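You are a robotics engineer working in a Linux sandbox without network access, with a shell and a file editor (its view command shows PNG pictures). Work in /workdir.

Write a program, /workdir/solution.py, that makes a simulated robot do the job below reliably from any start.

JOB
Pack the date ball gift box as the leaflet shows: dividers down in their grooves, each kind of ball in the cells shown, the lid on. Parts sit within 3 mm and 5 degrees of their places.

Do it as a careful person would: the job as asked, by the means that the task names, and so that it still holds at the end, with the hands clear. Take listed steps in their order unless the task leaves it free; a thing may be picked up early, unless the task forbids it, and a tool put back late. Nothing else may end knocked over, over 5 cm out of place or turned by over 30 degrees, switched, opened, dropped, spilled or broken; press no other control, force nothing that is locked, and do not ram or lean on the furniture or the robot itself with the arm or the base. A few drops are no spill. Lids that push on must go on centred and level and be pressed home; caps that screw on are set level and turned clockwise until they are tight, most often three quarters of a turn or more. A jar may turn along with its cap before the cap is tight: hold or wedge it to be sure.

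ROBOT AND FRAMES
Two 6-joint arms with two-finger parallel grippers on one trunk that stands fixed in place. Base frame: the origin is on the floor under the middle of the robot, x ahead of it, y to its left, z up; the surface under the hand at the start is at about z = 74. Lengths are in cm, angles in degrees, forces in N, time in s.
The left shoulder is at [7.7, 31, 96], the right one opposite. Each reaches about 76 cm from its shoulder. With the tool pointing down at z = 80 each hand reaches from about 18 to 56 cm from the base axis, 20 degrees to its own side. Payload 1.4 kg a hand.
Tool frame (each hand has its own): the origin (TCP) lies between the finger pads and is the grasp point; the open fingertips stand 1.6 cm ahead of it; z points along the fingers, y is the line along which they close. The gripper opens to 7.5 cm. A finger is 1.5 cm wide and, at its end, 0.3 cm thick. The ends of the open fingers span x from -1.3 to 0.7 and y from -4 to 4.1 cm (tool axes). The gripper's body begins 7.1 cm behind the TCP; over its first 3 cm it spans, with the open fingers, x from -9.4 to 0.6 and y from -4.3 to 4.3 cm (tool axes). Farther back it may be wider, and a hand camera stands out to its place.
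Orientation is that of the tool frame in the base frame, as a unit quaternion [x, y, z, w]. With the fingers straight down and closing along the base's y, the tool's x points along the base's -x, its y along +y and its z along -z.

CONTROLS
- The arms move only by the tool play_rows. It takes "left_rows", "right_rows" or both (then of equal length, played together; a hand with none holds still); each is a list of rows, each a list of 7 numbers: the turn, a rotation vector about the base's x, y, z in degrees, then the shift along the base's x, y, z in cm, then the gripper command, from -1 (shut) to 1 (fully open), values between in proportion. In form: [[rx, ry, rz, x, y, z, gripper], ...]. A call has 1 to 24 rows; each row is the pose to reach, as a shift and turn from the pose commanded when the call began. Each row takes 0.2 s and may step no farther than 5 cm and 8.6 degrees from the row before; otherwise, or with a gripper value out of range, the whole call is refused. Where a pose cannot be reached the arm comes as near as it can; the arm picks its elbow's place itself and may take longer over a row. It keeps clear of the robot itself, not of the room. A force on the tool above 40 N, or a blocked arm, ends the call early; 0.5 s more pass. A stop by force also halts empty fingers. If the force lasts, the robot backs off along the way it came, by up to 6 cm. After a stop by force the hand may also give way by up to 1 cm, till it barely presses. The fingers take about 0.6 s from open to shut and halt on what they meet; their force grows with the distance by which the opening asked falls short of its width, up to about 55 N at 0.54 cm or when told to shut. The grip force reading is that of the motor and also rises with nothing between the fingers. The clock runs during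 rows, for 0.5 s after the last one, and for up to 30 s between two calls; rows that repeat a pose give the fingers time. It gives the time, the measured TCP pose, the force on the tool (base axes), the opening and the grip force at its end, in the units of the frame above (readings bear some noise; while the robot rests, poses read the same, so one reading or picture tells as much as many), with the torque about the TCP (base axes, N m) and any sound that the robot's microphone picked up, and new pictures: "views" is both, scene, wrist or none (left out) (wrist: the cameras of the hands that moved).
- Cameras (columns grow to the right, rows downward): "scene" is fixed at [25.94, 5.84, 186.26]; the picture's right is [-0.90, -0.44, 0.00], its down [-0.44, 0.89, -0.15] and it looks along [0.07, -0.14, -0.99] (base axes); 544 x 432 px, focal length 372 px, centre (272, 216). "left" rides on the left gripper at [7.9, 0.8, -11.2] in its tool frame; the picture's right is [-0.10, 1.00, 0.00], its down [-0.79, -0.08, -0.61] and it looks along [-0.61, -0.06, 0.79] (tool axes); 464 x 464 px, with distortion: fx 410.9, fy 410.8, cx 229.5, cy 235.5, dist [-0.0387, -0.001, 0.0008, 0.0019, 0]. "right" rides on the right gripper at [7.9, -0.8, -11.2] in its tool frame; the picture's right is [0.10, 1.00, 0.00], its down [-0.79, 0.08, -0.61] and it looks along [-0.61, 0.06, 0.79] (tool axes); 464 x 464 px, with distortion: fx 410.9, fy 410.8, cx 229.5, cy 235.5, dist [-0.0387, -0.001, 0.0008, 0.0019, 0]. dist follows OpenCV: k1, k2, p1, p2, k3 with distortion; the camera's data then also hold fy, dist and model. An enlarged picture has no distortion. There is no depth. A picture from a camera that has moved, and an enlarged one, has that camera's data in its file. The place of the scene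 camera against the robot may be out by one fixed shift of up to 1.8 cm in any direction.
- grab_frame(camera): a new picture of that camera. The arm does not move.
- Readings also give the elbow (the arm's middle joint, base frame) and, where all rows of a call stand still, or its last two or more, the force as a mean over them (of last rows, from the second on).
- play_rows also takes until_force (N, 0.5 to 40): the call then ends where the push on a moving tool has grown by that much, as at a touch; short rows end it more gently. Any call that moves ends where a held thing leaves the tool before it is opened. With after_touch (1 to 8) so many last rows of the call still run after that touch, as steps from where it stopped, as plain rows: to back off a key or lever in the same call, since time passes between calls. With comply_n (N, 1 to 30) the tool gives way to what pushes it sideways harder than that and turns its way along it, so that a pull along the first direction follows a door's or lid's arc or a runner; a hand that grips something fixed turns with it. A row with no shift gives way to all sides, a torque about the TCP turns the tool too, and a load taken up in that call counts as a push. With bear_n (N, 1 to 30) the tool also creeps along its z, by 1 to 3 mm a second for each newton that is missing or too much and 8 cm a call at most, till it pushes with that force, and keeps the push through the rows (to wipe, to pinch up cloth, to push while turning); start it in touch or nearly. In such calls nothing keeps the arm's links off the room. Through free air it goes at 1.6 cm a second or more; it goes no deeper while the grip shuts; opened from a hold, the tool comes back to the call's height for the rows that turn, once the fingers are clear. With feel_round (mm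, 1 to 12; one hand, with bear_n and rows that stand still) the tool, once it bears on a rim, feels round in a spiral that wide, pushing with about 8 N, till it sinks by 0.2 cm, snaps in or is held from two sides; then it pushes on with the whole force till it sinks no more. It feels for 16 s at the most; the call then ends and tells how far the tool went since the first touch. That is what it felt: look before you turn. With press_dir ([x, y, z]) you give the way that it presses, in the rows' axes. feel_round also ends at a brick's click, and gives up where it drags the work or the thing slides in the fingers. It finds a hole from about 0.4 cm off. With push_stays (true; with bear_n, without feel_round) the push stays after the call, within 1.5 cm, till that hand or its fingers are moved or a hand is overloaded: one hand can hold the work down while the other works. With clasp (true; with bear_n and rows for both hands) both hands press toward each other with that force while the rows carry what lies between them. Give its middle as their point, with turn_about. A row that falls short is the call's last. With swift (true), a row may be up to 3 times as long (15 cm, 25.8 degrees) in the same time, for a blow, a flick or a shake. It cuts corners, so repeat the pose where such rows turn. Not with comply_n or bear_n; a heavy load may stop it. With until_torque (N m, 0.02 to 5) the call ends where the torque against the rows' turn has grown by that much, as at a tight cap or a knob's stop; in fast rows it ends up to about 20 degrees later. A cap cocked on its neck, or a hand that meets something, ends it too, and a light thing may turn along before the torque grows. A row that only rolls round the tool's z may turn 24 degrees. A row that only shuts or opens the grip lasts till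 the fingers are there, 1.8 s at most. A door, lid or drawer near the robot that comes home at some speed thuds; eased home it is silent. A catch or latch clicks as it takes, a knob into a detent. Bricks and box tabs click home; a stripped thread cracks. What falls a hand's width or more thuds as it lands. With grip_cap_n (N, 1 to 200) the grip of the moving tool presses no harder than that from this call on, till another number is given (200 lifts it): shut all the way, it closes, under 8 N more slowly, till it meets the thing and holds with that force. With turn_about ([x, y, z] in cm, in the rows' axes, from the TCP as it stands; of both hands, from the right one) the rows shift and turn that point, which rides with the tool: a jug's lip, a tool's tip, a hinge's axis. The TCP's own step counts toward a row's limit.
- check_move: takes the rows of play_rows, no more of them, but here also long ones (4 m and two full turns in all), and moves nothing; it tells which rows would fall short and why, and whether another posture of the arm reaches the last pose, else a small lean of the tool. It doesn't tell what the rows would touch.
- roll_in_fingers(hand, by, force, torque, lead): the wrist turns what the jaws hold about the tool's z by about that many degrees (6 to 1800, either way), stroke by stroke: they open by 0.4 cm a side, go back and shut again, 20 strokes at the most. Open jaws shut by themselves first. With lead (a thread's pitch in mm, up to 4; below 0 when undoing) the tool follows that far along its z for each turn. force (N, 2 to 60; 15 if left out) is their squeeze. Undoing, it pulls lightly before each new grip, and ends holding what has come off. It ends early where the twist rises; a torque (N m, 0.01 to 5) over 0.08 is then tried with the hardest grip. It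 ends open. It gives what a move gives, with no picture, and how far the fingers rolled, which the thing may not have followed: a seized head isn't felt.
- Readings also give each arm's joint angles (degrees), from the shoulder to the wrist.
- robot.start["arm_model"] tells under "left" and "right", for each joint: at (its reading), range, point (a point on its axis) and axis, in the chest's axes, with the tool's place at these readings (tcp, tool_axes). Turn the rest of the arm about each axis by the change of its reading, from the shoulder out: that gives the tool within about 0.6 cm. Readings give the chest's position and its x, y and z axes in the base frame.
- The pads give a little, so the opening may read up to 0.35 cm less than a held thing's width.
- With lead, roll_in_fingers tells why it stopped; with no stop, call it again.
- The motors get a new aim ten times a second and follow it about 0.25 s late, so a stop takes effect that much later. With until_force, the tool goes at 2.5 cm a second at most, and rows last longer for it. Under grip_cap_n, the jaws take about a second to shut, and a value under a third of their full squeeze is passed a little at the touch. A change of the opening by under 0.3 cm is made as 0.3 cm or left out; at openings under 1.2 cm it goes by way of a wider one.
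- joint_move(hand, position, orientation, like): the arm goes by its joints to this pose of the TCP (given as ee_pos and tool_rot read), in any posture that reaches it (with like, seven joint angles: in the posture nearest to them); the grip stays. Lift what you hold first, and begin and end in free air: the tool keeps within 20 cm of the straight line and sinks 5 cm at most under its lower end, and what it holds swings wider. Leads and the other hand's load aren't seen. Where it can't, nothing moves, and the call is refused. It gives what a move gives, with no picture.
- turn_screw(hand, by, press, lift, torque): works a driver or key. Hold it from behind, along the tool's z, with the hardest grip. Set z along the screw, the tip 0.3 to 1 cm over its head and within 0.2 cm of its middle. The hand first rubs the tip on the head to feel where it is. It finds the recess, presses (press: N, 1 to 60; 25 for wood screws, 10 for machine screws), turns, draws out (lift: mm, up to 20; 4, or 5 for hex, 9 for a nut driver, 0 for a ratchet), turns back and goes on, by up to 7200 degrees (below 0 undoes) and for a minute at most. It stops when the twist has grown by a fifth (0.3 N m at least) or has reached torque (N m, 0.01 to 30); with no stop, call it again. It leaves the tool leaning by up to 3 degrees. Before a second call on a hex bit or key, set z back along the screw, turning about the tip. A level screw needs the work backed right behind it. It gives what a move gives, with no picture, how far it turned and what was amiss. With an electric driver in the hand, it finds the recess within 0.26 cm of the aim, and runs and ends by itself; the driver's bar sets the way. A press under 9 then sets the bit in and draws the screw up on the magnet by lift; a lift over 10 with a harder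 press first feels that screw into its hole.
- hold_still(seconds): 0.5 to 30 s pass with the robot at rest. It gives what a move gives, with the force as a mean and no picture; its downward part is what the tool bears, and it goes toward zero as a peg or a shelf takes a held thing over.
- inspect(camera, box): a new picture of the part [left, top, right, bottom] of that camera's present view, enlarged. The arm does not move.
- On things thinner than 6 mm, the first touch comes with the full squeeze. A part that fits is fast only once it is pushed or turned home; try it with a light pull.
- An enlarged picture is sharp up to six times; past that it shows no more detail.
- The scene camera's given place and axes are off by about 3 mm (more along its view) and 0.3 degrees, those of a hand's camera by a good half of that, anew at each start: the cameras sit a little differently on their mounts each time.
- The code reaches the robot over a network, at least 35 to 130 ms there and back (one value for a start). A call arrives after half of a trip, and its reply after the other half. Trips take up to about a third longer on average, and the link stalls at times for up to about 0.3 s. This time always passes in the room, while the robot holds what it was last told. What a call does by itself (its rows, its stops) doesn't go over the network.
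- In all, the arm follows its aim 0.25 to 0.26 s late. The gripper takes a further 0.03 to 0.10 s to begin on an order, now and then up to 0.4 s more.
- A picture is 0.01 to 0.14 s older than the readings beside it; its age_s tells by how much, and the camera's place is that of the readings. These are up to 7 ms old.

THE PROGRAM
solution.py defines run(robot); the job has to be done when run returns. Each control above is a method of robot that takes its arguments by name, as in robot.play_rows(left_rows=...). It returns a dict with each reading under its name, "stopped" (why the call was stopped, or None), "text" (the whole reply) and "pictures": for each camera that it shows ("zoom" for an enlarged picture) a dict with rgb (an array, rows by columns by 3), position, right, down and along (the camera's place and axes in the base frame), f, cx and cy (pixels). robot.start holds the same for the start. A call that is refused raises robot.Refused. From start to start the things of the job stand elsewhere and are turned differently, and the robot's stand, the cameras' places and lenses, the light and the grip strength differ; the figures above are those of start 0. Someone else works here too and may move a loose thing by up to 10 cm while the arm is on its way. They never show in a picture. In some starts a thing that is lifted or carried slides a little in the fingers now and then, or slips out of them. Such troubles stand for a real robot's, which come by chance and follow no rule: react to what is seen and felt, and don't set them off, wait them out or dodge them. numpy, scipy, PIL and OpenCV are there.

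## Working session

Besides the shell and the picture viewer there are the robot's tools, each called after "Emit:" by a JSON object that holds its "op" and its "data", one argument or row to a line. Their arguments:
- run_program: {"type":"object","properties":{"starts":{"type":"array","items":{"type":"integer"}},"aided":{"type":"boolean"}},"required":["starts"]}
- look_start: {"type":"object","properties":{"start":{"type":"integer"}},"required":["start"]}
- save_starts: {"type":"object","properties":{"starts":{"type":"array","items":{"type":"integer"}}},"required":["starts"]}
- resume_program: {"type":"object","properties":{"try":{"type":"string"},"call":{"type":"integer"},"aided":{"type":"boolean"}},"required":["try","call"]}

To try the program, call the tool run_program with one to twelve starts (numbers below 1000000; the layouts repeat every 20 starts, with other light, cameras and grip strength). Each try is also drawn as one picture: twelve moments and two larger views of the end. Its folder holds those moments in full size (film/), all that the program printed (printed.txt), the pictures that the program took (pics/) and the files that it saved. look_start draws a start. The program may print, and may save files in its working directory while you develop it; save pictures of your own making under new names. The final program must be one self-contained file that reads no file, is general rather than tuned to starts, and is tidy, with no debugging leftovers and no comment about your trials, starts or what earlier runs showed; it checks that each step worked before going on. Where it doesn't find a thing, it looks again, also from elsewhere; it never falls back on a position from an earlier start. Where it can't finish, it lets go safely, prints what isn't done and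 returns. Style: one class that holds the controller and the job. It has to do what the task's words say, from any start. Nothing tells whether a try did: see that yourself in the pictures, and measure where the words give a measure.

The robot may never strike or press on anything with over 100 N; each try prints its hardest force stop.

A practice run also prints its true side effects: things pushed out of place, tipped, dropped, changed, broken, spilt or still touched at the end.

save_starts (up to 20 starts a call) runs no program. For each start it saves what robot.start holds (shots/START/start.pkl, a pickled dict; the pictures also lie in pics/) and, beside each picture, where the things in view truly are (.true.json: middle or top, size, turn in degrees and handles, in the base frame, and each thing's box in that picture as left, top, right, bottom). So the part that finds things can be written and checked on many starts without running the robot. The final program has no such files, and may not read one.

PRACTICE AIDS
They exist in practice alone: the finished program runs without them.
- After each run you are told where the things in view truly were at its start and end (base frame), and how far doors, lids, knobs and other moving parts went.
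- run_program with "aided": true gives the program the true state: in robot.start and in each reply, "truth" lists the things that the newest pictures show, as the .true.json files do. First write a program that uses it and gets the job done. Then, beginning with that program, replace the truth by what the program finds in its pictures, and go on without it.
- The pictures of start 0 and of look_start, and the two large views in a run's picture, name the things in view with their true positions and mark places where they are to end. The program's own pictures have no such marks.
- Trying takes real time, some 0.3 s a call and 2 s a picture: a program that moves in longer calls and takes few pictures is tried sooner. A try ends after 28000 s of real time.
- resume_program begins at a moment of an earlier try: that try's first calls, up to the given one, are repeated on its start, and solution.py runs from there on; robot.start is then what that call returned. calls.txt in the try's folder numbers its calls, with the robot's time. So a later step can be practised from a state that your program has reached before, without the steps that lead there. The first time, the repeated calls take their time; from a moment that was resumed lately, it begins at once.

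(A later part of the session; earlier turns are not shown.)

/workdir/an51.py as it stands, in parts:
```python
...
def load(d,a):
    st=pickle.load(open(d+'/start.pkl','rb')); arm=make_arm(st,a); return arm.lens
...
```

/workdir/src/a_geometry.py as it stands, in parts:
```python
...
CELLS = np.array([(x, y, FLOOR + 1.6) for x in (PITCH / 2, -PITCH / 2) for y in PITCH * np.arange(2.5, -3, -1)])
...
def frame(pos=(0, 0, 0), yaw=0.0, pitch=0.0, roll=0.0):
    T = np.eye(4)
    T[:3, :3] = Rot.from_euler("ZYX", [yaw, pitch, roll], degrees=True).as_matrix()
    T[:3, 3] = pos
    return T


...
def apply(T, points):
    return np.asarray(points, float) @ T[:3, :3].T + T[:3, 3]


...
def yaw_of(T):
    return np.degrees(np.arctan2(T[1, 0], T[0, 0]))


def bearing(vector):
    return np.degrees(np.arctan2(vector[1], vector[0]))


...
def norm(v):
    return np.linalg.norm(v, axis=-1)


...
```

Emit:
{"op": "run_program", "data": {
  "starts": [45,46,49,51,55,56,57,58,59,64,68,74],
  "aided": true
}}

```text
start 45: the program ran to its end; ended at 1176 s after 729 calls; force stops 0; side effects: none; picture: runs/041_start45/film.png
truly, at the start (base frame, cm): wooden gift box middle [39.7, -4.9, 75.5], turned -90.0 degrees; long divider middle [42.1, -26.6, 76.3], turned -5.0 degrees; short divider middle [41.9, -29.7, 76.3], turned -5.0 degrees; short divider middle [41.6, -32.8, 76.3], turned -5.0 degrees; short divider middle [41.4, -35.9, 76.3], turned -5.0 degrees; short divider middle [41.1, -39.0, 76.3], turned -5.0 degrees; short divider middle [40.9, -42.0, 76.3], turned -5.0 degrees; coconut ball middle [41.7, 30.0, 76.0], turned 62.0 degrees; plain date ball middle [48.6, 31.7, 76.0], turned 48.0 degrees; sesame ball middle [34.2, 31.0, 76.0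], turned 29.0 degrees; pistachio ball middle [52.1, 39.0, 75.6], turned 62.0 degrees; coconut ball middle [42.1, 38.1, 75.6], turned 83.0 degrees; plain date ball middle [48.9, 25.2, 76.0], turned 87.0 degrees; sesame ball middle [30.6, 25.4, 76.0], turned 110.0 degrees; pistachio ball middle [33.1, 39.1, 75.6], turned 152.0 degrees; coconut ball middle [43.3, 23.4, 76.0], turned 150.0 degrees
truly, at the end (base frame, cm): wooden gift box middle [39.0, -5.6, 75.5], turned -90.0 degrees; long divider middle [39.0, -5.6, 75.9], turned 90.0 degrees; short divider middle [39.1, -14.8, 75.9], turned 1.0 degrees; short divider middle [39.0, -10.2, 75.9], turned 1.0 degrees; short divider middle [39.0, -5.6, 75.9], turned 0.0 degrees; short divider middle [38.9, -1.0, 75.9], turned 0.0 degrees; short divider middle [39.0, 3.6, 75.9], turned 1.0 degrees; coconut ball middle [41.4, -12.6, 76.4], turned 11.0 degrees; plain date ball middle [36.7, -8.0, 76.4], turned -6.0 degrees; sesame ball middle [36.6, -12.5, 76.4], turned -41.0 degrees; pistachio ball middle [36.7, -17.0, 76.4], turned -85.0 degrees; coconut ball middle [36.6, -3.4, 76.4], turned -55.0 degrees; plain date ball middle [41.2, 1.2, 76.4], turned 53.0 degrees; sesame ball middle [36.6, 5.9, 76.4], turned 81.0 degrees; pistachio ball middle [36.5, 1.3, 76.4], turned 29.0 degrees; coconut ball middle [41.3, 6.0, 76.4], turned 121.0 degrees
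cpu 85 calls 729

start 46: the program ran to its end; ended at 1709 s after 991 calls; force stops 0; side effects: none; picture: runs/041_start46/film.png
truly, at the start (base frame, cm): wooden gift box middle [40.5, 5.2, 75.5], turned -96.0 degrees; long divider middle [40.5, -17.0, 76.3], turned 1.0 degrees; short divider middle [40.6, -20.1, 76.3], turned 1.0 degrees; short divider middle [40.6, -23.2, 76.3], turned 1.0 degrees; short divider middle [40.7, -26.3, 76.3], turned 1.0 degrees; short divider middle [40.8, -29.4, 76.3], turned 1.0 degrees; short divider middle [40.8, -32.5, 76.3], turned 1.0 degrees; coconut ball middle [43.2, 41.3, 76.0], turned 96.0 degrees; plain date ball middle [52.0, 48.8, 75.6], turned -106.0 degrees; sesame ball middle [34.3, 42.1, 76.0], turned -69.0 degrees; pistachio ball middle [30.3, 49.4, 75.6], turned -94.0 degrees; coconut ball middle [43.4, 35.6, 76.0], turned -127.0 degrees; plain date ball middle [51.1, 36.0, 76.0], turned 83.0 degrees; sesame ball middle [30.6, 35.4, 76.0], turned 110.0 degrees; pistachio ball middle [37.6, 33.7, 76.0], turned 79.0 degrees; coconut ball middle [43.3, 29.4, 76.0], turned -8.0 degrees
truly, at the end (base frame, cm): wooden gift box middle [37.8, 5.1, 75.5], turned -91.0 degrees; long divider middle [37.8, 5.1, 75.9], turned 89.0 degrees; short divider middle [37.6, -4.1, 75.9], turned -1.0 degrees; short divider middle [37.7, 0.5, 75.9], turned -2.0 degrees; short divider middle [37.8, 5.1, 75.9], turned -1.0 degrees; short divider middle [37.9, 9.7, 75.9], turned -1.0 degrees; short divider middle [38.0, 14.3, 75.9], turned -1.0 degrees; coconut ball middle [35.5, 7.4, 76.4], turned 49.0 degrees; plain date ball middle [35.5, 2.9, 76.4], turned 121.0 degrees; sesame ball middle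 [40.1, 7.3, 76.4], turned -112.0 degrees; pistachio ball middle [35.7, 12.0, 76.4], turned -174.0 degrees; coconut ball middle [40.2, 16.5, 76.4], turned -144.0 degrees; plain date ball middle [40.2, 11.9, 76.4], turned 74.0 degrees; sesame ball middle [35.4, -1.7, 76.4], turned 35.0 degrees; pistachio ball middle [39.9, 2.7, 76.4], turned 49.0 degrees; coconut ball middle [40.0, -1.9, 76.4], turned -57.0 degrees
cpu 175 calls 991

start 49: the program ran to its end; ended at 1108 s after 697 calls; force stops 0; side effects: none; picture: runs/041_start49/film.png
truly, at the start (base frame, cm): wooden gift box middle [34.0, -9.5, 75.5], turned -99.0 degrees; long divider middle [33.8, -32.5, 76.3], turned -7.0 degrees; short divider middle [33.5, -35.6, 76.3], turned -7.0 degrees; short divider middle [33.1, -38.7, 76.3], turned -7.0 degrees; short divider middle [32.8, -41.8, 76.3], turned -7.0 degrees; short divider middle [32.4, -44.8, 76.3], turned -7.0 degrees; short divider middle [32.1, -47.9, 76.3], turned -7.0 degrees; coconut ball middle [35.7, 34.4, 75.6], turned -103.0 degrees; plain date ball middle [46.8, 28.1, 76.0], turned -19.0 degrees; sesame ball middle [23.8, 29.8, 76.0], turned 19.0 degrees; pistachio ball middle [29.5, 26.7, 76.0], turned 139.0 degrees; coconut ball middle [36.1, 27.0, 76.0], turned 102.0 degrees; plain date ball middle [43.9, 20.2, 76.0], turned 87.0 degrees; sesame ball middle [25.6, 20.4, 76.0], turned 110.0 degrees; pistachio ball middle [32.3, 20.7, 76.0], turned -67.0 degrees; coconut ball middle [38.4, 20.2, 76.0], turned 12.0 degrees
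truly, at the end (base frame, cm): wooden gift box middle [33.3, -10.3, 75.5], turned -99.0 degrees; long divider middle [33.2, -10.3, 75.9], turned 81.0 degrees; short divider middle [31.9, -19.3, 75.9], turned -9.0 degrees; short divider middle [32.5, -14.9, 75.9], turned -9.0 degrees; short divider middle [33.2, -10.2, 75.9], turned -9.0 degrees; short divider middle [33.9, -5.7, 75.9], turned -8.0 degrees; short divider middle [34.7, -1.1, 75.9], turned -9.0 degrees; coconut ball middle [31.4, -7.6, 76.4], turned 145.0 degrees; plain date ball middle [30.6, -12.0, 76.4], turned -65.0 degrees; sesame ball middle [29.9, -16.6, 76.4], turned -124.0 degrees; pistachio ball middle [29.2, -21.1, 76.4], turned 135.0 degrees; coconut ball middle [34.4, -17.3, 76.4], turned 58.0 degrees; plain date ball middle [33.8, -21.9, 76.4], turned 39.0 degrees; sesame ball middle [32.7, 1.4, 76.4], turned 131.0 degrees; pistachio ball middle [31.9, -3.0, 76.4], turned -104.0 degrees; coconut ball middle [37.2, 0.9, 76.4], turned -15.0 degrees
cpu 77 calls 697

start 51: the program ran to its end; ended at 1315 s after 800 calls; force stops 0; side effects: none; picture: runs/041_start51/film.png
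truly, at the start (base frame, cm): wooden gift box middle [34.4, -5.8, 75.5], turned -92.0 degrees; long divider middle [40.5, -27.3, 76.3], turned -9.0 degrees; short divider middle [40.0, -30.3, 76.3], turned -9.0 degrees; short divider middle [39.5, -33.4, 76.3], turned -9.0 degrees; short divider middle [39.0, -36.5, 76.3], turned -9.0 degrees; short divider middle [38.5, -39.5, 76.3], turned -9.0 degrees; short divider middle [38.0, -42.6, 76.3], turned -9.0 degrees; coconut ball middle [53.6, 36.8, 75.6], turned -179.0 degrees; plain date ball middle [36.6, 25.1, 76.0], turned -99.0 degrees; sesame ball middle [25.5, 39.0, 75.6], turned -80.0 degrees; pistachio ball middle [32.1, 32.3, 76.0], turned 40.0 degrees; coconut ball middle [37.9, 30.8, 76.0], turned -89.0 degrees; plain date ball middle [43.9, 25.2, 76.0], turned 87.0 degrees; sesame ball middle [25.1, 30.8, 76.0], turned 134.0 degrees; pistachio ball middle [31.1, 25.3, 76.0], turned 81.0 degrees; coconut ball middle [40.0, 39.7, 75.6], turned -29.0 degrees
truly, at the end (base frame, cm): wooden gift box middle [33.7, -6.3, 75.5], turned -91.0 degrees; long divider middle [33.7, -6.3, 75.9], turned 89.0 degrees; short divider middle [33.4, -15.5, 75.9], turned -1.0 degrees; short divider middle [33.5, -10.9, 75.9], turned -1.0 degrees; short divider middle [33.6, -6.3, 75.9], turned -1.0 degrees; short divider middle [33.8, -1.7, 75.9], turned -1.0 degrees; short divider middle [33.9, 2.9, 75.9], turned -1.0 degrees; coconut ball middle [35.8, -13.3, 76.4], turned 114.0 degrees; plain date ball middle [36.1, 0.5, 76.4], turned -137.0 degrees; sesame ball middle [36.1, -4.1, 76.4], turned 154.0 degrees; pistachio ball middle [31.0, -17.9, 76.4], turned -79.0 degrees; coconut ball middle [36.3, 5.2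, 76.4], turned -138.0 degrees; plain date ball middle [31.3, -8.4, 76.4], turned 40.0 degrees; sesame ball middle [31.7, 5.3, 76.4], turned 82.0 degrees; pistachio ball middle [31.5, 0.6, 76.4], turned 68.0 degrees; coconut ball middle [31.5, -4.0, 76.4], turned -149.0 degrees
cpu 99 calls 800

start 55: the program ran to its end; ended at 1279 s after 784 calls; force stops 0; side effects: none; picture: runs/041_start55/film.png
truly, at the start (base frame, cm): wooden gift box middle [34.6, -10.8, 75.5], turned -90.0 degrees; long divider middle [34.5, -32.7, 76.3], turned -10.0 degrees; short divider middle [34.0, -35.7, 76.3], turned -10.0 degrees; short divider middle [33.5, -38.8, 76.3], turned -10.0 degrees; short divider middle [32.9, -41.9, 76.3], turned -10.0 degrees; short divider middle [32.4, -44.9, 76.3], turned -10.0 degrees; short divider middle [31.9, -48.0, 76.3], turned -10.0 degrees; coconut ball middle [31.8, 27.7, 76.0], turned -58.0 degrees; plain date ball middle [38.7, 28.5, 76.0], turned 163.0 degrees; sesame ball middle [23.5, 26.5, 76.0], turned -130.0 degrees; pistachio ball middle [31.0, 34.7, 75.6], turned 148.0 degrees; coconut ball middle [38.2, 22.3, 76.0], turned -5.0 degrees; plain date ball middle [43.9, 20.2, 76.0], turned 88.0 degrees; sesame ball middle [25.6, 20.4, 76.0], turned 110.0 degrees; pistachio ball middle [32.3, 20.7, 76.0], turned -67.0 degrees; coconut ball middle [38.3, 14.4, 76.0], turned -8.0 degrees
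truly, at the end (base frame, cm): wooden gift box middle [33.7, -11.1, 75.5], turned -90.0 degrees; long divider middle [33.7, -11.1, 75.9], turned 90.0 degrees; short divider middle [33.7, -20.3, 75.9], turned 0.0 degrees; short divider middle [33.7, -15.7, 75.9], turned 0.0 degrees; short divider middle [33.7, -11.1, 75.9], turned 1.0 degrees; short divider middle [33.6, -6.6, 75.9], turned 0.0 degrees; short divider middle [33.6, -2.0, 75.9], turned 0.0 degrees; coconut ball middle [31.4, -8.8, 76.4], turned -65.0 degrees; plain date ball middle [31.3, -13.3, 76.4], turned 179.0 degrees; sesame ball middle [31.5, -17.9, 76.4], turned -114.0 degrees; pistachio ball middle [31.4, -22.5, 76.4], turned 26.0 degrees; coconut ball middle [36.2, -18.1, 76.4], turned -49.0 degrees; plain date ball middle [36.0, -22.6, 76.4], turned 43.0 degrees; sesame ball middle [31.4, 0.4, 76.4], turned 102.0 degrees; pistachio ball middle [31.5, -4.3, 76.4], turned -72.0 degrees; coconut ball middle [36.0, 0.2, 76.4], turned -24.0 degrees
cpu 92 calls 784

start 56: the program ran to its end; ended at 1765 s after 1057 calls; force stops 0; side effects: none; picture: runs/041_start56/film.png
truly, at the start (base frame, cm): wooden gift box middle [45.9, -14.5, 75.5], turned -93.0 degrees; long divider middle [42.1, -35.1, 76.3], turned 1.0 degrees; short divider middle [42.2, -38.2, 76.3], turned 1.0 degrees; short divider middle [42.2, -41.3, 76.3], turned 1.0 degrees; short divider middle [42.3, -44.4, 76.3], turned 1.0 degrees; short divider middle [42.3, -47.5, 76.3], turned 1.0 degrees; short divider middle [42.3, -50.6, 76.3], turned 1.0 degrees; coconut ball middle [55.3, 28.9, 75.6], turned 172.0 degrees; plain date ball middle [41.7, 28.8, 75.6], turned 68.0 degrees; sesame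 ball middle [36.4, 19.1, 76.0], turned 125.0 degrees; pistachio ball middle [54.7, 21.3, 76.0], turned 61.0 degrees; coconut ball middle [47.0, 29.8, 75.6], turned -89.0 degrees; plain date ball middle [49.0, 14.9, 76.0], turned -28.0 degrees; sesame ball middle [32.7, 29.9, 75.6], turned -169.0 degrees; pistachio ball middle [43.3, 22.0, 76.0], turned -127.0 degrees; coconut ball middle [48.3, 9.4, 76.0], turned -8.0 degrees
truly, at the end (base frame, cm): wooden gift box middle [45.0, -14.7, 75.5], turned -93.0 degrees; long divider middle [45.0, -14.7, 75.9], turned 87.0 degrees; short divider middle [44.6, -23.9, 75.9], turned -3.0 degrees; short divider middle [44.7, -19.4, 75.9], turned -3.0 degrees; short divider middle [45.0, -14.7, 75.9], turned -3.0 degrees; short divider middle [45.2, -10.2, 75.9], turned -3.0 degrees; short divider middle [45.4, -5.5, 75.9], turned -3.0 degrees; coconut ball middle [42.9, -12.3, 76.4], turned 111.0 degrees; plain date ball middle [43.1, -16.4, 76.5], turned -56.0 degrees; sesame ball middle [43.3, -3.2, 76.4], turned 93.0 degrees; pistachio ball middle [43.0, -7.9, 76.4], turned 20.0 degrees; coconut ball middle [46.9, -21.7, 76.4], turned 132.0 degrees; plain date ball middle [46.7, -26.5, 76.4], turned -91.0 degrees; sesame ball middle [42.5, -21.4, 76.4], turned 71.0 degrees; pistachio ball middle [42.3, -26.1, 76.4], turned -163.0 degrees; coconut ball middle [47.9, -3.3, 76.4], turned -22.0 degrees
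cpu 118 calls 1057

start 57: the program ran to its end; ended at 1340 s after 846 calls; force stops 0; side effects: none; picture: runs/041_start57/film.png
truly, at the start (base frame, cm): wooden gift box middle [39.2, -11.5, 75.5], turned -97.0 degrees; long divider middle [40.0, -32.5, 76.3], turned 6.0 degrees; short divider middle [40.3, -35.6, 76.3], turned 6.0 degrees; short divider middle [40.6, -38.6, 76.3], turned 6.0 degrees; short divider middle [40.9, -41.7, 76.3], turned 6.0 degrees; short divider middle [41.2, -44.8, 76.3], turned 6.0 degrees; short divider middle [41.5, -47.9, 76.3], turned 6.0 degrees; coconut ball middle [48.3, 34.8, 75.6], turned 66.0 degrees; plain date ball middle [48.6, 26.7, 76.0], turned 48.0 degrees; sesame ball middle [30.6, 26.6, 76.0], turned -72.0 degrees; pistachio ball middle [42.1, 28.1, 76.0], turned 92.0 degrees; coconut ball middle [44.5, 20.3, 76.0], turned 164.0 degrees; plain date ball middle [51.9, 21.3, 76.0], turned -87.0 degrees; sesame ball middle [50.2, 14.4, 76.0], turned 92.0 degrees; pistachio ball middle [36.9, 26.0, 76.0], turned -76.0 degrees; coconut ball middle [31.2, 33.7, 75.6], turned -161.0 degrees
truly, at the end (base frame, cm): wooden gift box middle [38.3, -11.9, 75.5], turned -97.0 degrees; long divider middle [38.3, -11.9, 75.9], turned 83.0 degrees; short divider middle [37.1, -21.0, 75.9], turned -7.0 degrees; short divider middle [37.7, -16.5, 75.9], turned -7.0 degrees; short divider middle [38.3, -12.0, 75.9], turned -7.0 degrees; short divider middle [38.8, -7.4, 75.9], turned -7.0 degrees; short divider middle [39.4, -2.8, 75.9], turned -7.0 degrees; coconut ball middle [36.2, -9.3, 76.4], turned -39.0 degrees; plain date ball middle [39.3, -23.6, 76.4], turned -31.0 degrees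; sesame ball middle [37.3, -0.2, 76.4], turned -83.0 degrees; pistachio ball middle [36.8, -4.7, 76.4], turned 105.0 degrees; coconut ball middle [42.1, -0.5, 76.4], turned 144.0 degrees; plain date ball middle [35.8, -13.8, 76.4], turned -95.0 degrees; sesame ball middle [35.1, -18.4, 76.4], turned 52.0 degrees; pistachio ball middle [40.3, -14.4, 76.4], turned -122.0 degrees; coconut ball middle [39.7, -19.2, 76.4], turned 57.0 degrees
cpu 93 calls 846

start 58: the program ran to its end; ended at 1105 s after 679 calls; force stops 0; side effects: none; picture: runs/041_start58/film.png
truly, at the start (base frame, cm): wooden gift box middle [36.7, -14.6, 75.5], turned -90.0 degrees; long divider middle [34.3, -37.5, 76.3], turned -7.0 degrees; short divider middle [33.9, -40.5, 76.3], turned -7.0 degrees; short divider middle [33.5, -43.6, 76.3], turned -7.0 degrees; short divider middle [33.2, -46.7, 76.3], turned -7.0 degrees; short divider middle [32.8, -49.8, 76.3], turned -7.0 degrees; short divider middle [32.4, -52.9, 76.3], turned -7.0 degrees; coconut ball middle [38.7, 15.3, 76.0], turned -113.0 degrees; plain date ball middle [45.6, 18.2, 76.0], turned 107.0 degrees; sesame ball middle [37.7, 23.8, 76.0], turned -52.0 degrees; pistachio ball middle [23.9, 23.1, 76.0], turned -8.0 degrees; coconut ball middle [27.6, 29.9, 75.6], turned 125.0 degrees; plain date ball middle [45.6, 29.6, 75.6], turned -54.0 degrees; sesame ball middle [25.6, 15.4, 76.0], turned 110.0 degrees; pistachio ball middle [32.3, 15.7, 76.0], turned -67.0 degrees; coconut ball middle [38.3, 9.4, 76.0], turned -8.0 degrees
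truly, at the end (base frame, cm): wooden gift box middle [35.8, -14.8, 75.5], turned -90.0 degrees; long divider middle [35.8, -14.8, 75.9], turned 91.0 degrees; short divider middle [35.9, -24.0, 75.9], turned 1.0 degrees; short divider middle [35.8, -19.4, 75.9], turned 1.0 degrees; short divider middle [35.8, -14.8, 75.9], turned 1.0 degrees; short divider middle [35.7, -10.2, 75.9], turned 1.0 degrees; short divider middle [35.7, -5.6, 75.9], turned 0.0 degrees; coconut ball middle [38.2, -21.9, 76.4], turned -153.0 degrees; plain date ball middle [38.0, -7.7, 76.4], turned 59.0 degrees; sesame ball middle [33.6, -21.7, 76.4], turned -26.0 degrees; pistachio ball middle [33.7, -26.3, 76.4], turned -87.0 degrees; coconut ball middle [33.4, -12.5, 76.4], turned 10.0 degrees; plain date ball middle [33.6, -17.3, 76.4], turned -50.0 degrees; sesame ball middle [33.3, -3.3, 76.4], turned 128.0 degrees; pistachio ball middle [33.4, -7.9, 76.4], turned -79.0 degrees; coconut ball middle [38.0, -3.3, 76.4], turned -17.0 degrees
cpu 72 calls 679

start 59: the program ran to its end; ended at 1182 s after 771 calls; force stops 0; side effects: none; picture: runs/041_start59/film.png
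truly, at the start (base frame, cm): wooden gift box middle [31.5, 6.9, 75.5], turned -83.0 degrees; long divider middle [35.4, -16.5, 76.3], turned 0.0 degrees; short divider middle [35.4, -19.6, 76.3], turned 0.0 degrees; short divider middle [35.3, -22.7, 76.3], turned 0.0 degrees; short divider middle [35.3, -25.8, 76.3], turned 0.0 degrees; short divider middle [35.3, -28.9, 76.3], turned 0.0 degrees; short divider middle [35.3, -32.0, 76.3], turned 0.0 degrees; coconut ball middle [38.2, 41.3, 76.0], turned 96.0 degrees; plain date ball middle [47.0, 37.4, 76.0], turned 170.0 degrees; sesame ball middle [25.6, 41.6, 76.0], turned -72.0 degrees; pistachio ball middle [32.2, 49.9, 75.6], turned 68.0 degrees; coconut ball middle [43.3, 44.7, 76.0], turned -95.0 degrees; plain date ball middle [37.9, 49.7, 75.6], turned 98.0 degrees; sesame ball middle [25.6, 35.4, 76.0], turned 110.0 degrees; pistachio ball middle [32.3, 35.7, 76.0], turned -67.0 degrees; coconut ball middle [38.9, 32.4, 76.0], turned 106.0 degrees
truly, at the end (base frame, cm): wooden gift box middle [30.8, 6.5, 75.5], turned -82.0 degrees; long divider middle [30.8, 6.5, 75.9], turned 98.0 degrees; short divider middle [32.0, -2.6, 75.9], turned 8.0 degrees; short divider middle [31.4, 2.0, 75.9], turned 8.0 degrees; short divider middle [30.8, 6.5, 75.9], turned 8.0 degrees; short divider middle [30.2, 11.1, 75.9], turned 8.0 degrees; short divider middle [29.6, 15.6, 75.9], turned 8.0 degrees; coconut ball middle [34.1, -0.1, 76.4], turned 26.0 degrees; plain date ball middle [28.8, 4.0, 76.4], turned 124.0 degrees; sesame ball middle [29.4, -0.7, 76.4], turned -177.0 degrees; pistachio ball middle [30.0, -5.4, 76.4], turned -28.0 degrees; coconut ball middle [28.2, 8.4, 76.4], turned 115.0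 degrees; plain date ball middle [34.6, -4.7, 76.4], turned -4.0 degrees; sesame ball middle [27.0, 17.5, 76.4], turned 55.0 degrees; pistachio ball middle [27.6, 13.2, 76.4], turned -122.0 degrees; coconut ball middle [31.5, 18.2, 76.4], turned 75.0 degrees
cpu 98 calls 771

start 64: the program ran to its end; ended at 1351 s after 819 calls; force stops 0; side effects: none; picture: runs/041_start64/film.png
truly, at the start (base frame, cm): wooden gift box middle [41.4, -9.7, 75.5], turned -87.0 degrees; long divider middle [42.7, -30.7, 76.3], turned -4.0 degrees; short divider middle [42.5, -33.8, 76.3], turned -4.0 degrees; short divider middle [42.3, -36.9, 76.3], turned -4.0 degrees; short divider middle [42.1, -39.9, 76.3], turned -4.0 degrees; short divider middle [41.9, -43.0, 76.3], turned -4.0 degrees; short divider middle [41.7, -46.1, 76.3], turned -4.0 degrees; coconut ball middle [50.7, 28.2, 76.0], turned -124.0 degrees; plain date ball middle [57.2, 28.0, 76.0], turned -46.0 degrees; sesame ball middle [40.7, 20.6, 76.0], turned -128.0 degrees; pistachio ball middle [56.6, 34.5, 75.6], turned -108.0 degrees; coconut ball middle [48.4, 20.6, 76.0], turned -127.0 degrees; plain date ball middle [56.5, 19.2, 76.0], turned 1.0 degrees; sesame ball middle [40.9, 33.1, 75.7], turned -126.0 degrees; pistachio ball middle [33.3, 34.5, 75.6], turned 10.0 degrees; coconut ball middle [48.3, 14.4, 76.0], turned -8.0 degrees
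truly, at the end (base frame, cm): wooden gift box middle [40.4, -9.9, 75.5], turned -86.0 degrees; long divider middle [40.4, -9.9, 75.9], turned 94.0 degrees; short divider middle [40.9, -19.2, 75.9], turned 4.0 degrees; short divider middle [40.7, -14.5, 75.9], turned 4.0 degrees; short divider middle [40.4, -9.9, 75.9], turned 4.0 degrees; short divider middle [40.1, -5.4, 75.9], turned 4.0 degrees; short divider middle [39.8, -0.8, 75.9], turned 4.0 degrees; coconut ball middle [38.0, -7.8, 76.4], turned -115.0 degrees; plain date ball middle [43.5, -21.3, 76.4], turned -3.0 degrees; sesame ball middle [42.4, -7.4, 76.4], turned -161.0 degrees; pistachio ball middle [38.9, -21.7, 76.5], turned 111.0 degrees; coconut ball middle [43.3, -16.7, 76.4], turned -165.0 degrees; plain date ball middle [38.1, -12.4, 76.4], turned -44.0 degrees; sesame ball middle [38.5, -17.2, 76.4], turned -96.0 degrees; pistachio ball middle [37.7, -3.3, 76.4], turned -92.0 degrees; coconut ball middle [41.9, 1.6, 76.4], turned -28.0 degrees
cpu 96 calls 819

start 68: the program ran to its end; ended at 1000 s after 670 calls; force stops 0; side effects: none; picture: runs/041_start68/film.png
truly, at the start (base frame, cm): wooden gift box middle [32.2, -3.3, 75.5], turned -98.0 degrees; long divider middle [39.7, -27.1, 76.3], turned -5.0 degrees; short divider middle [39.5, -30.2, 76.3], turned -5.0 degrees; short divider middle [39.2, -33.3, 76.3], turned -5.0 degrees; short divider middle [39.0, -36.4, 76.3], turned -5.0 degrees; short divider middle [38.7, -39.5, 76.3], turned -5.0 degrees; short divider middle [38.5, -42.6, 76.3], turned -5.0 degrees; coconut ball middle [45.7, 38.9, 75.6], turned 21.0 degrees; plain date ball middle [43.6, 31.7, 76.0], turned 48.0 degrees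; sesame ball middle [25.6, 31.6, 76.0], turned -72.0 degrees; pistachio ball middle [28.3, 38.1, 75.6], turned 88.0 degrees; coconut ball middle [37.9, 39.9, 75.6], turned -135.0 degrees; plain date ball middle [43.9, 25.2, 76.0], turned 87.0 degrees; sesame ball middle [25.6, 25.4, 76.0], turned 110.0 degrees; pistachio ball middle [31.7, 31.7, 76.0], turned -150.0 degrees; coconut ball middle [37.5, 29.3, 76.0], turned 175.0 degrees
truly, at the end (base frame, cm): wooden gift box middle [31.7, -3.9, 75.5], turned -97.0 degrees; long divider middle [31.7, -3.9, 75.9], turned 83.0 degrees; short divider middle [30.5, -13.0, 75.9], turned -7.0 degrees; short divider middle [31.1, -8.4, 75.9], turned -7.0 degrees; short divider middle [31.7, -3.9, 75.9], turned -7.0 degrees; short divider middle [32.2, 0.7, 75.9], turned -7.0 degrees; short divider middle [32.8, 5.3, 75.9], turned -7.0 degrees; coconut ball middle [29.7, -1.2, 76.4], turned 41.0 degrees; plain date ball middle [29.2, -6.0, 76.4], turned -15.0 degrees; sesame ball middle [28.5, -10.4, 76.4], turned -68.0 degrees; pistachio ball middle [27.9, -15.0, 76.4], turned -75.0 degrees; coconut ball middle [33.2, -11.1, 76.4], turned 117.0 degrees; plain date ball middle [32.6, -15.7, 76.4], turned 31.0 degrees; sesame ball middle [30.8, 7.9, 76.4], turned 75.0 degrees; pistachio ball middle [30.3, 3.2, 76.4], turned 154.0 degrees; coconut ball middle [35.5, 7.2, 76.4], turned 136.0 degrees
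cpu 82 calls 670

start 74: the program ran to its end; ended at 1155 s after 747 calls; force stops 0; side effects: none; picture: runs/041_start74/film.png
truly, at the start (base frame, cm): wooden gift box middle [37.6, 0.5, 75.5], turned -88.0 degrees; long divider middle [41.2, -20.2, 76.3], turned -3.0 degrees; short divider middle [41.0, -23.3, 76.3], turned -3.0 degrees; short divider middle [40.9, -26.4, 76.3], turned -3.0 degrees; short divider middle [40.8, -29.5, 76.3], turned -3.0 degrees; short divider middle [40.6, -32.6, 76.3], turned -3.0 degrees; short divider middle [40.5, -35.7, 76.3], turned -3.0 degrees; coconut ball middle [43.2, 36.3, 76.0], turned 96.0 degrees; plain date ball middle [35.6, 44.2, 75.6], turned -76.0 degrees; sesame ball middle [48.5, 44.6, 75.6], turned 3.0 degrees; pistachio ball middle [42.3, 44.2, 75.6], turned 139.0 degrees; coconut ball middle [43.4, 30.6, 76.0], turned -127.0 degrees; plain date ball middle [50.4, 38.0, 76.0], turned 77.0 degrees; sesame ball middle [30.6, 30.4, 76.0], turned 110.0 degrees; pistachio ball middle [28.0, 44.5, 75.6], turned -175.0 degrees; coconut ball middle [51.6, 29.8, 76.0], turned -160.0 degrees
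truly, at the end (base frame, cm): wooden gift box middle [36.9, -0.1, 75.5], turned -88.0 degrees; long divider middle [36.9, 0.0, 75.9], turned 92.0 degrees; short divider middle [37.2, -9.3, 75.9], turned 2.0 degrees; short divider middle [37.0, -4.6, 75.9], turned 2.0 degrees; short divider middle [36.8, 0.0, 75.9], turned 2.0 degrees; short divider middle [36.7, 4.5, 75.9], turned 2.0 degrees; short divider middle [36.5, 9.1, 75.9], turned 2.0 degrees; coconut ball middle [39.4, -6.9, 76.4], turned 39.0 degrees; plain date ball middle [39.5, -11.4, 76.4], turned 178.0 degrees; sesame ball middle [34.9, -7.1, 76.4], turned -92.0 degrees; pistachio ball middle [35.0, -11.6, 76.4], turned 20.0 degrees; coconut ball middle [38.9, 11.5, 76.4], turned -155.0 degrees; plain date ball middle [34.6, -2.2, 76.4], turned 65.0 degrees; sesame ball middle [34.0, 11.4, 76.4], turned 75.0 degrees; pistachio ball middle [34.4, 6.7, 76.4], turned 98.0 degrees; coconut ball middle [34.3, 2.3, 76.4], turned 158.0 degrees
cpu 87 calls 747
```

```bash
cd /workdir && cat summ.py && python3 summ.py 041 | cut -c1-420
```

```text
"""python3 summ.py run[_start] ... : a few lines per try"""
import sys,re,glob,numpy as np
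for a in sys.argv[1:]:
  r,*st=a.split('_')
  for d in sorted(glob.glob(f'/workdir/runs/{int(r):03d}_start{st[0] if st else "*"}')):
    try: t=open(d+'/dev.txt').read()
    except Exception: continue
    M=re.findall(r'== checkpoint (\d+)\n== (\S+) ?(.*)',t); Bd=re.split(r'== checkpoint \d+\n',t)[1:]
    end=max(map(int,re.findall(r' c(\d+) ',t) or [0])); out=[]
    for k,(m,body) in enumerate(zip(M,Bd)):
        L=body.split('\n'); c=lambda p: sum(l.startswith(p) for l in L)
        n=(int(M[k+1][0]) if k+1<len(M) else end)-int(m[0])
        b=[int(l.split()[1]) for l in L if l.startswith('bear')]
        s=f"{m[0]}:{ {'set_divider':'D','place_ball':'B','close_lid':'LID','relay':'R'}.get(m[1],m[1])}{m[2].split()[-1] if m[2] else ''}"
        arm=[l.split()[1][0] for l in L if l.startswith('take ')]
        if m[1]=='place_ball' and arm: s+=arm[0]+m[2].split()[0]
        s+=f'({n}'+(f' p{c("enter")}' if c('enter')>1 else '')+(f' {max(b)}N' if b else '')+(f' !{c(" !!")}' if c(' !!') else '')+(' miss' if c('took False') else '')+(' DROP' if c('DROP') else '')+(' wf' if c('watch failed') else '')
        for l in L:
            if l.startswith('rests'):
                v=[np.array(x.split(),float) for x in re.findall(r'\[([^\]]*)\]',l)]; s+=' '+'/'.join(f'{np.hypot(*x[:2]):.2f}' for x in v)
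        out.append(s+')')
    print(d.split('/')[-1],' '.join(out))
    for l in t.split('\n'):
        if l.startswith('Stopped'): print('  ',l[:110])
    if 'Traceback' in t: print('  ',t.strip().split('\n')[-1])
041_start45 18:D0(54 2N) 72:D1(33 2N) 105:D2(33 2N) 138:D3(45 2N) 183:D4(32 2N) 215:D5(46 2N) 261:B0l14(37 0.14/0.19) 298:B1l14(25 0.10/0.04) 323:B3l28(31 0.18) 354:B2l21(26 0.16) 380:B4l35(23 0.07/0.14) 403:B5l35(25 0.15) 428:B6l0(44 0.87/0.95 0.08/0.04) 472:B9l21(29 0.13/0.07) 501:B7l7(30 0.12/0.09) 531:B10l28(26 0.17/0.22) 557:B8l14(55 0.72/0.85 0.06/0.07) 612:B11l28(62 0.57/0.67 0.16/0.10) 674:LID(55 2N)
041_start46 17:D0(50 2N) 67:D1(38 2N) 105:D2(44 2N) 149:D3(44 2N) 193:D4(44 2N) 237:D5(50 2N) 287:B0l7(30 0.20/0.11) 317:B2l14(38 0.73/0.87 0.01/0.01) 355:B3l21(22 0.17/0.13) 377:B4l21(31 0.08/0.11) 408:B1l21(21 0.16/0.09) 429:B5l21(31 0.16) 460:B6l0(27 0.06) 487:B8l7(41 wf) 528:B7l0(37 0.11/0.04) 565:B10l14(46 0.25/0.32 0.08/0.06) 611:B11l21(28 0.05) 639:R1(22) 661:B9l0(51 0.26/0.27 0.06/0.08) 712:R0(34 miss) 746:R0
041_start49 18:D0(50 2N) 68:D1(33 2N) 101:D2(37 2N) 138:D3(38 2N) 176:D4(39 2N) 215:D5(35 2N) 250:B0l7(25 0.15/0.19) 275:B1l14(25 0.06) 300:B2r28(52 0.26 0.01) 352:B3r28(30 0.10) 382:B4l35(26 0.13/0.08) 408:B5l35(31 0.11/0.13) 439:B7l7(22 0.14/0.21) 461:B6l0(35 0.07/0.18) 496:B9l21(28 0.17/0.13) 524:B8l14(45 !1 0.39/0.41 0.07/0.04) 569:B11l35(29 0.22/0.12) 598:B10l21(55 !1 0.44/0.39 0.06/0.08) 653:LID(44 p2 2N)
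041_start51 18:D0(44 2N) 62:D1(36 2N) 98:D2(35 2N) 133:D3(35 2N) 168:D4(29 2N) 197:D5(45 2N) 242:B0l0(45 0.82/0.81 0.04/0.11) 287:B1l7(26 0.06/0.06) 313:B3l21(69 0.67 0.38 0.21) 382:B2l7(35 0.12/0.08) 417:B4l28(32 0.12/0.10) 449:B5l35(47 0.34/0.30 0.18/0.17) 496:B7l0(41 0.11/0.04) 537:B9l14(26 0.18/0.17) 563:B6l-7(55 0.87/0.89 0.07/0.12) 618:B8l0(28 0.04/0.07) 646:B11l28(29 0.15/0.21) 675:B10l21(83 0.34 0.12) 758:LID
041_start55 18:D0(40 2N) 58:D1(43 2N) 101:D2(47 2N) 148:D3(41 2N) 189:D4(35 2N) 224:D5(40 2N) 264:B0l14(28 0.16/0.20) 292:B2r21(27 0.03) 319:B1l21(29 0.22) 348:B3r28(47 0.32 0.15) 395:B4l35(57 0.72/0.71 0.19/0.32) 452:B5r35(13 miss) 465:B5l35(24 0.12/0.00) 489:B6l0(54 0.72/0.78 0.05/0.00) 543:B7l7(30 0.09/0.14) 573:B8l14(25 0.05/0.00) 598:B9l21(25 0.14/0.14) 623:B10l35(68 0.35/0.32 0.06/0.14) 691:B11l35(34 0.19/0.10)
041_start56 18:D0(96 p4 2N) 114:D1(51 2N) 165:D2(44 2N) 209:D3(52 2N) 261:D4(60 p3 2N) 321:D5(52 2N) 373:B2r28(25 0.12) 398:B3r35(26 0.12) 424:B0l35(37 0.04/0.04) 461:B1l35(31 0.12) 492:R1(17) 509:B5r28(31 0.15/0.19) 540:R0(18) 558:B4r28(27 0.12/0.04) 585:B6l28(65 0.37/0.36 0.60/0.50 0.08/0.10) 650:B7l35(45 0.71/0.82 0.21/0.13) 695:B9l35(21 miss) 716:B9l35(61 !1 0.00/0.77) 777:B8l28(18 miss) 795:R2(17) 812:B10r28(50 
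041_start57 18:D0(52 2N) 70:D1(34 2N) 104:D2(42 2N) 146:D3(32 2N) 178:D4(32 2N) 210:D5(49 2N) 259:B2r28(23 0.13/0.19) 282:B0l21(125 0.85/0.90 0.85/0.91 0.80/0.90 0.58/0.65 0.65/0.76 0.24/0.29) 407:B1l28(36 0.11/0.04) 443:B3l35(51 0.26/0.26 0.07/0.06) 494:B4l35(28 0.12/0.09) 522:R1(14) 536:B5r28(25 0.10/0.12) 561:B6l14(47 0.80/0.88 0.05/0.02) 608:B7l14(30 0.08/0.09) 638:B8l21(29 0.16/0.16) 667:B10l35(31 0.16/0.10) 698
041_start58 18:D0(45 2N) 63:D1(33 2N) 96:D2(46 2N) 142:D3(42 2N) 184:D4(31 2N) 215:D5(53 2N) 268:B2r7(28 0.09/0.15) 296:B3r14(26 0.11) 322:B0l21(48 0.80/0.78 0.07/0.12) 370:B1l21(28 0.17/0.16) 398:B4r35(26 0.14/0.14) 424:B5r35(31 0.05/0.11) 455:B6l7(26 0.12/0.04) 481:B7l21(24 0.10/0.14) 505:B8l21(34 0.17/0.15) 539:B9l35(26 0.16/0.08) 565:B10l35(29 0.04/0.04) 594:B11r35(30 0.04/0.04) 624:LID(55 p2 2N)
041_start59 18:D0(39 2N) 57:D1(42 2N) 99:D2(34 2N) 133:D3(48 2N) 181:D4(34 2N) 215:D5(55 2N) 270:B3l0(34 0.16) 304:B1l0(24 0.16) 328:B0l0(21 0.15/0.12) 349:B4l0(28 0.16/0.11) 377:B2l-14(42 0.27 0.07) 419:B5l14(32 0.09/0.16) 451:B7l0(29 0.15/0.19) 480:B6l-14(43 0.88/0.96 0.04/0.08) 523:B11l7(51 wf 0.16/0.24) 574:B10l0(24 0.13/0.10) 598:B8l0(91 0.81/0.97 0.26/0.12 0.07/0.12) 689:B9l0(23 0.12/0.20) 712:LID(59 p2 2N)
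041_start64 18:D0(50 2N) 68:D1(39 2N) 107:D2(40 2N) 147:D3(40 2N) 187:D4(41 2N) 228:D5(47 2N) 275:B0l14(26 0.13/0.09) 301:B1l21(27 0.23) 328:B2l35(21 0.19/0.24) 349:B3l35(23 0.04) 372:B4l35(52 0.53/0.59 0.15/0.08) 424:R1(21) 445:R1(14) 459:R1(17) 476:B5r35(30 0.05/0.13) 506:B6l7(46 0.47 0.10) 552:B7l14(30 0.05/0.08) 582:B8l21(42 0.37/0.36 0.00/0.08) 624:B10l35(32 0.22/0.27) 656:B11l35(23 !1 miss) 679:B11l35(50 0.10/0
041_start68 18:D0(40 2N) 58:D1(39 2N) 97:D2(39 2N) 136:D3(38 2N) 174:D4(29 2N) 203:D5(52 2N) 255:B0l0(22 0.07/0.12) 277:B1l0(30 0.11) 307:B2l7(47 0.34 0.06) 354:B3l14(25 0.09) 379:B5l35(50 0.91/0.72 0.08/0.10) 429:B4l21(23 0.04/0.09) 452:B7l0(26 0.07/0.05) 478:B6l-7(25 0.15/0.10) 503:B9l7(22 0.05/0.06) 525:B8l0(29 0.16/0.14) 554:B10l7(33 0.11/0.10) 587:B11l21(35 0.12/0.12) 622:LID(48 5N)
041_start74 18:D0(47 2N) 65:D1(33 2N) 98:D2(49 2N) 147:D3(29 2N) 176:D4(32 2N) 208:D5(61 5N) 269:B0l0(27 0.08/0.13) 296:B2l14(21 0.11) 317:B1l14(37 0.10/0.04) 354:B4l28(44 0.26/0.27 0.07/0.04) 398:B3l21(32 0.04) 430:B5l35(26 0.09/0.10) 456:B6l0(50 0.86/0.91 0.19/0.13) 506:B7l0(33 0.06/0.13) 539:B10l21(76 0.66/0.74 0.82/0.86 0.09/0.07) 615:B11l28(32 0.09/0.07) 647:B9l21(23 0.22/0.18) 670:B8l21(25 0.22/0.24) 695:LID(52
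```

```bash
cd /workdir && cat > an48.py <<'EOF'
import re,sys,glob,pickle
from lib import *
rows=[]
for d in sorted(sum([glob.glob(f'runs/{int(r):03d}_*') for r in sys.argv[1:]],[])):
    t=open(d+'/dev.txt').read(); M=re.findall(r'== checkpoint (\d+)\n== (\S+) ?(.*)',t); Bd=re.split(r'== checkpoint \d+\n',t)[1:]
    for m,b in zip(M,Bd):
        if m[1]!='place_ball' or 'rests' not in b: continue
        S=pickle.load(open(f'{d}/state{int(m[0]):03d}.pkl','rb'))[0]; tilt,cell=map(int,m[2].split())
        L=b.split('\n'); tk=[l for l in L if l.startswith('take ')][0]; arm=S[tk.split()[1]]
        h=bearing(apply(S['box'].local,CELLS[cell])-arm.base)-yaw_of(S['box'].local)
        i=[k for k,l in enumerate(L) if l.startswith('rests')][0]
        off=np.array(re.findall(r'\[([^\]]*)\]',L[i])[0].split(),float)[:2]
        al=[l for l in L[:i] if l.startswith('align')][-1]
        mv=[l for l in L[:i] if re.match(r'  [lr] c',l)]
        xyz=[np.array(re.findall(r'xyz\[([^\]]*)\]',l)[0].split(),float) for l in mv[-2:]]
        w=float(re.search(r'width (\S+)',b).group(1))
        rows.append((d[-7:],m[0],cell,arm.name[0],tilt,round(h),off,frame(yaw=-h)[:2,:2]@off,tk.split()[2],xyz,w,float(re.search(r'force (\S+)',b).group(1))))
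big=[r for r in rows if norm(r[6])>0.45]
print(len(rows),len(big))
for r in big: print(*r[:9],r[9][0],r[10],r[11])
for name,i in (('cell',2),('arm',3),('tilt',4),('kind',8)):
    print(name,*[f'{v}:{sum(r[i]==v for r in big)}/{sum(r[i]==v for r in rows)}' for v in sorted({r[i] for r in rows})])
print('h',*[f'{v}:{sum(r[5]//15*15==v for r in big)}/{sum(r[5]//15*15==v for r in rows)}' for v in sorted({r[5]//15*15 for r in rows})])
EOF
python3 an48.py 39 41
```

```text
233 30
start40 390 3 r 35 14 [0.6  0.52] [0.71 0.36] pistachio [-0.16 -0.05 -0.22] 3.22 5.8
start40 719 9 r 28 15 [-0.62 -0.14] [-0.64  0.03] plain [-0.03 -0.03 -0.06] 3.25 1.7
start41 423 7 l -7 -45 [-0.46  0.33] [-0.56 -0.09] pistachio [-0.16  0.28 -0.2 ] 3.28 2.3
start42 425 6 l 0 -25 [-0.58  0.62] [-0.79  0.32] sesame [ 0.04 -0.01  0.07] 3.23 5.8
start42 578 11 l 21 -50 [-0.56 -0.61] [ 0.1  -0.82] pistachio [-0.07  0.11 -0.24] 3.25 2.7
start43 332 3 l 35 -44 [0.58 0.18] [0.29 0.53] pistachio [-0.1   0.1  -0.09] 3.24 5.3
start47 493 7 l 0 -43 [-0.65  0.44] [-0.78 -0.12] pistachio [0.01 0.01 0.01] 3.25 5.3
start52 608 10 l 28 -64 [-0.14  0.49] [-0.5   0.09] sesame [-0.06  0.22 -0.15] 3.22 6.4
start45 428 6 l 0 -36 [-0.66  0.57] [-0.87  0.07] sesame [ 0.07 -0.03  0.09] 3.23 6.1
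start45 557 8 l 14 -46 [-0.55  0.47] [-0.72 -0.07] coconut [ 0.03 -0.09  0.12] 3.27 2.0
start45 612 11 l 28 -55 [ 0.51 -0.26] [0.5  0.27] pistachio [0.   0.05 0.04] 3.27 4.7
start46 317 2 l 14 -25 [0.53 0.5 ] [0.27 0.68] sesame [0.05 0.   0.13] 3.29 2.4
start51 242 0 l 0 -36 [-0.55  0.61] [-0.8   0.17] coconut [-0.05 -0.02 -0.  ] 3.24 6.7
start51 313 3 l 21 -49 [-0.44  0.5 ] [-0.67 -0.01] pistachio [ 0.02 -0.04  0.07] 3.24 7.2
start51 563 6 l -7 -41 [-0.62  0.61] [-0.87  0.06] sesame [-0.03  0.03 -0.06] 3.28 4.2
start55 395 4 l 35 -58 [-0.53  0.48] [-0.69 -0.19] coconut [ 0.06 -0.13  0.16] 3.26 0.8
start55 489 6 l 0 -49 [0.43 0.58] [-0.15  0.71] sesame [ 0.02 -0.02  0.  ] 3.25 3.3
start56 650 7 l 35 -43 [-0.55  0.45] [-0.71 -0.05] pistachio [ 0.05 -0.    0.12] 3.24 6.0
start56 922 11 r 28 9 [-0.53 -0.65] [-0.63 -0.56] pistachio [0.06 0.02 0.13] 3.24 6.0
start57 282 0 l 21 -35 [-0.53  0.66] [-0.81  0.24] coconut [0.   0.01 0.09] 3.28 3.2
start57 561 6 l 14 -39 [-0.52  0.61] [-0.79  0.15] sesame [ 0.02 -0.02  0.04] 3.24 5.5
start57 698 11 l 35 -56 [-0.13 -0.64] [ 0.46 -0.47] pistachio [ 0.01 -0.03  0.25] 3.28 4.7
start58 322 0 l 21 -42 [-0.52  0.61] [-0.79  0.1 ] coconut [ 0.02 -0.03  0.2 ] 3.28 3.9
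start59 480 6 l -14 -35 [-0.62  0.62] [-0.86  0.15] sesame [-0.01 -0.04 -0.09] 3.25 4.2
start59 598 8 l 0 -49 [-0.64  0.5 ] [-0.8  -0.16] coconut [ 0.03 -0.05  0.08] 3.3 2.1
start64 372 4 l 35 -56 [ 0.19 -0.49] [ 0.51 -0.12] coconut [ 0.15 -0.22  0.54] 3.23 3.6
start64 506 6 l 7 -47 [-0.17  0.44] [-0.44  0.18] sesame [-0.01 -0.06  0.13] 3.28 0.9
start68 379 5 l 35 -53 [0.75 0.51] [0.05 0.91] plain [-0.   -0.09 -0.02] 3.12 5.8
start74 456 6 l 0 -32 [-0.64  0.58] [-0.85  0.15] sesame [0.13 0.05 0.13] 3.25 4.1
start74 539 10 l 21 -52 [0.4  0.53] [-0.17  0.64] sesame [ 0.04 -0.09 -0.03] 3.25 3.6
cell 0:3/20 1:0/20 2:1/20 3:3/20 4:2/20 5:1/20 6:8/19 7:3/20 8:2/18 9:1/18 10:2/19 11:4/19
arm l:27/202 r:3/31
tilt -14:1/2 -7:2/3 0:7/36 7:1/26 14:3/29 21:5/44 28:4/41 35:7/52
kind coconut:7/58 pistachio:10/59 plain:2/58 sesame:11/58
h -75:1/12 -60:12/102 -45:12/74 -30:2/12 -15:0/2 0:2/11 15:1/12 30:0/8
```

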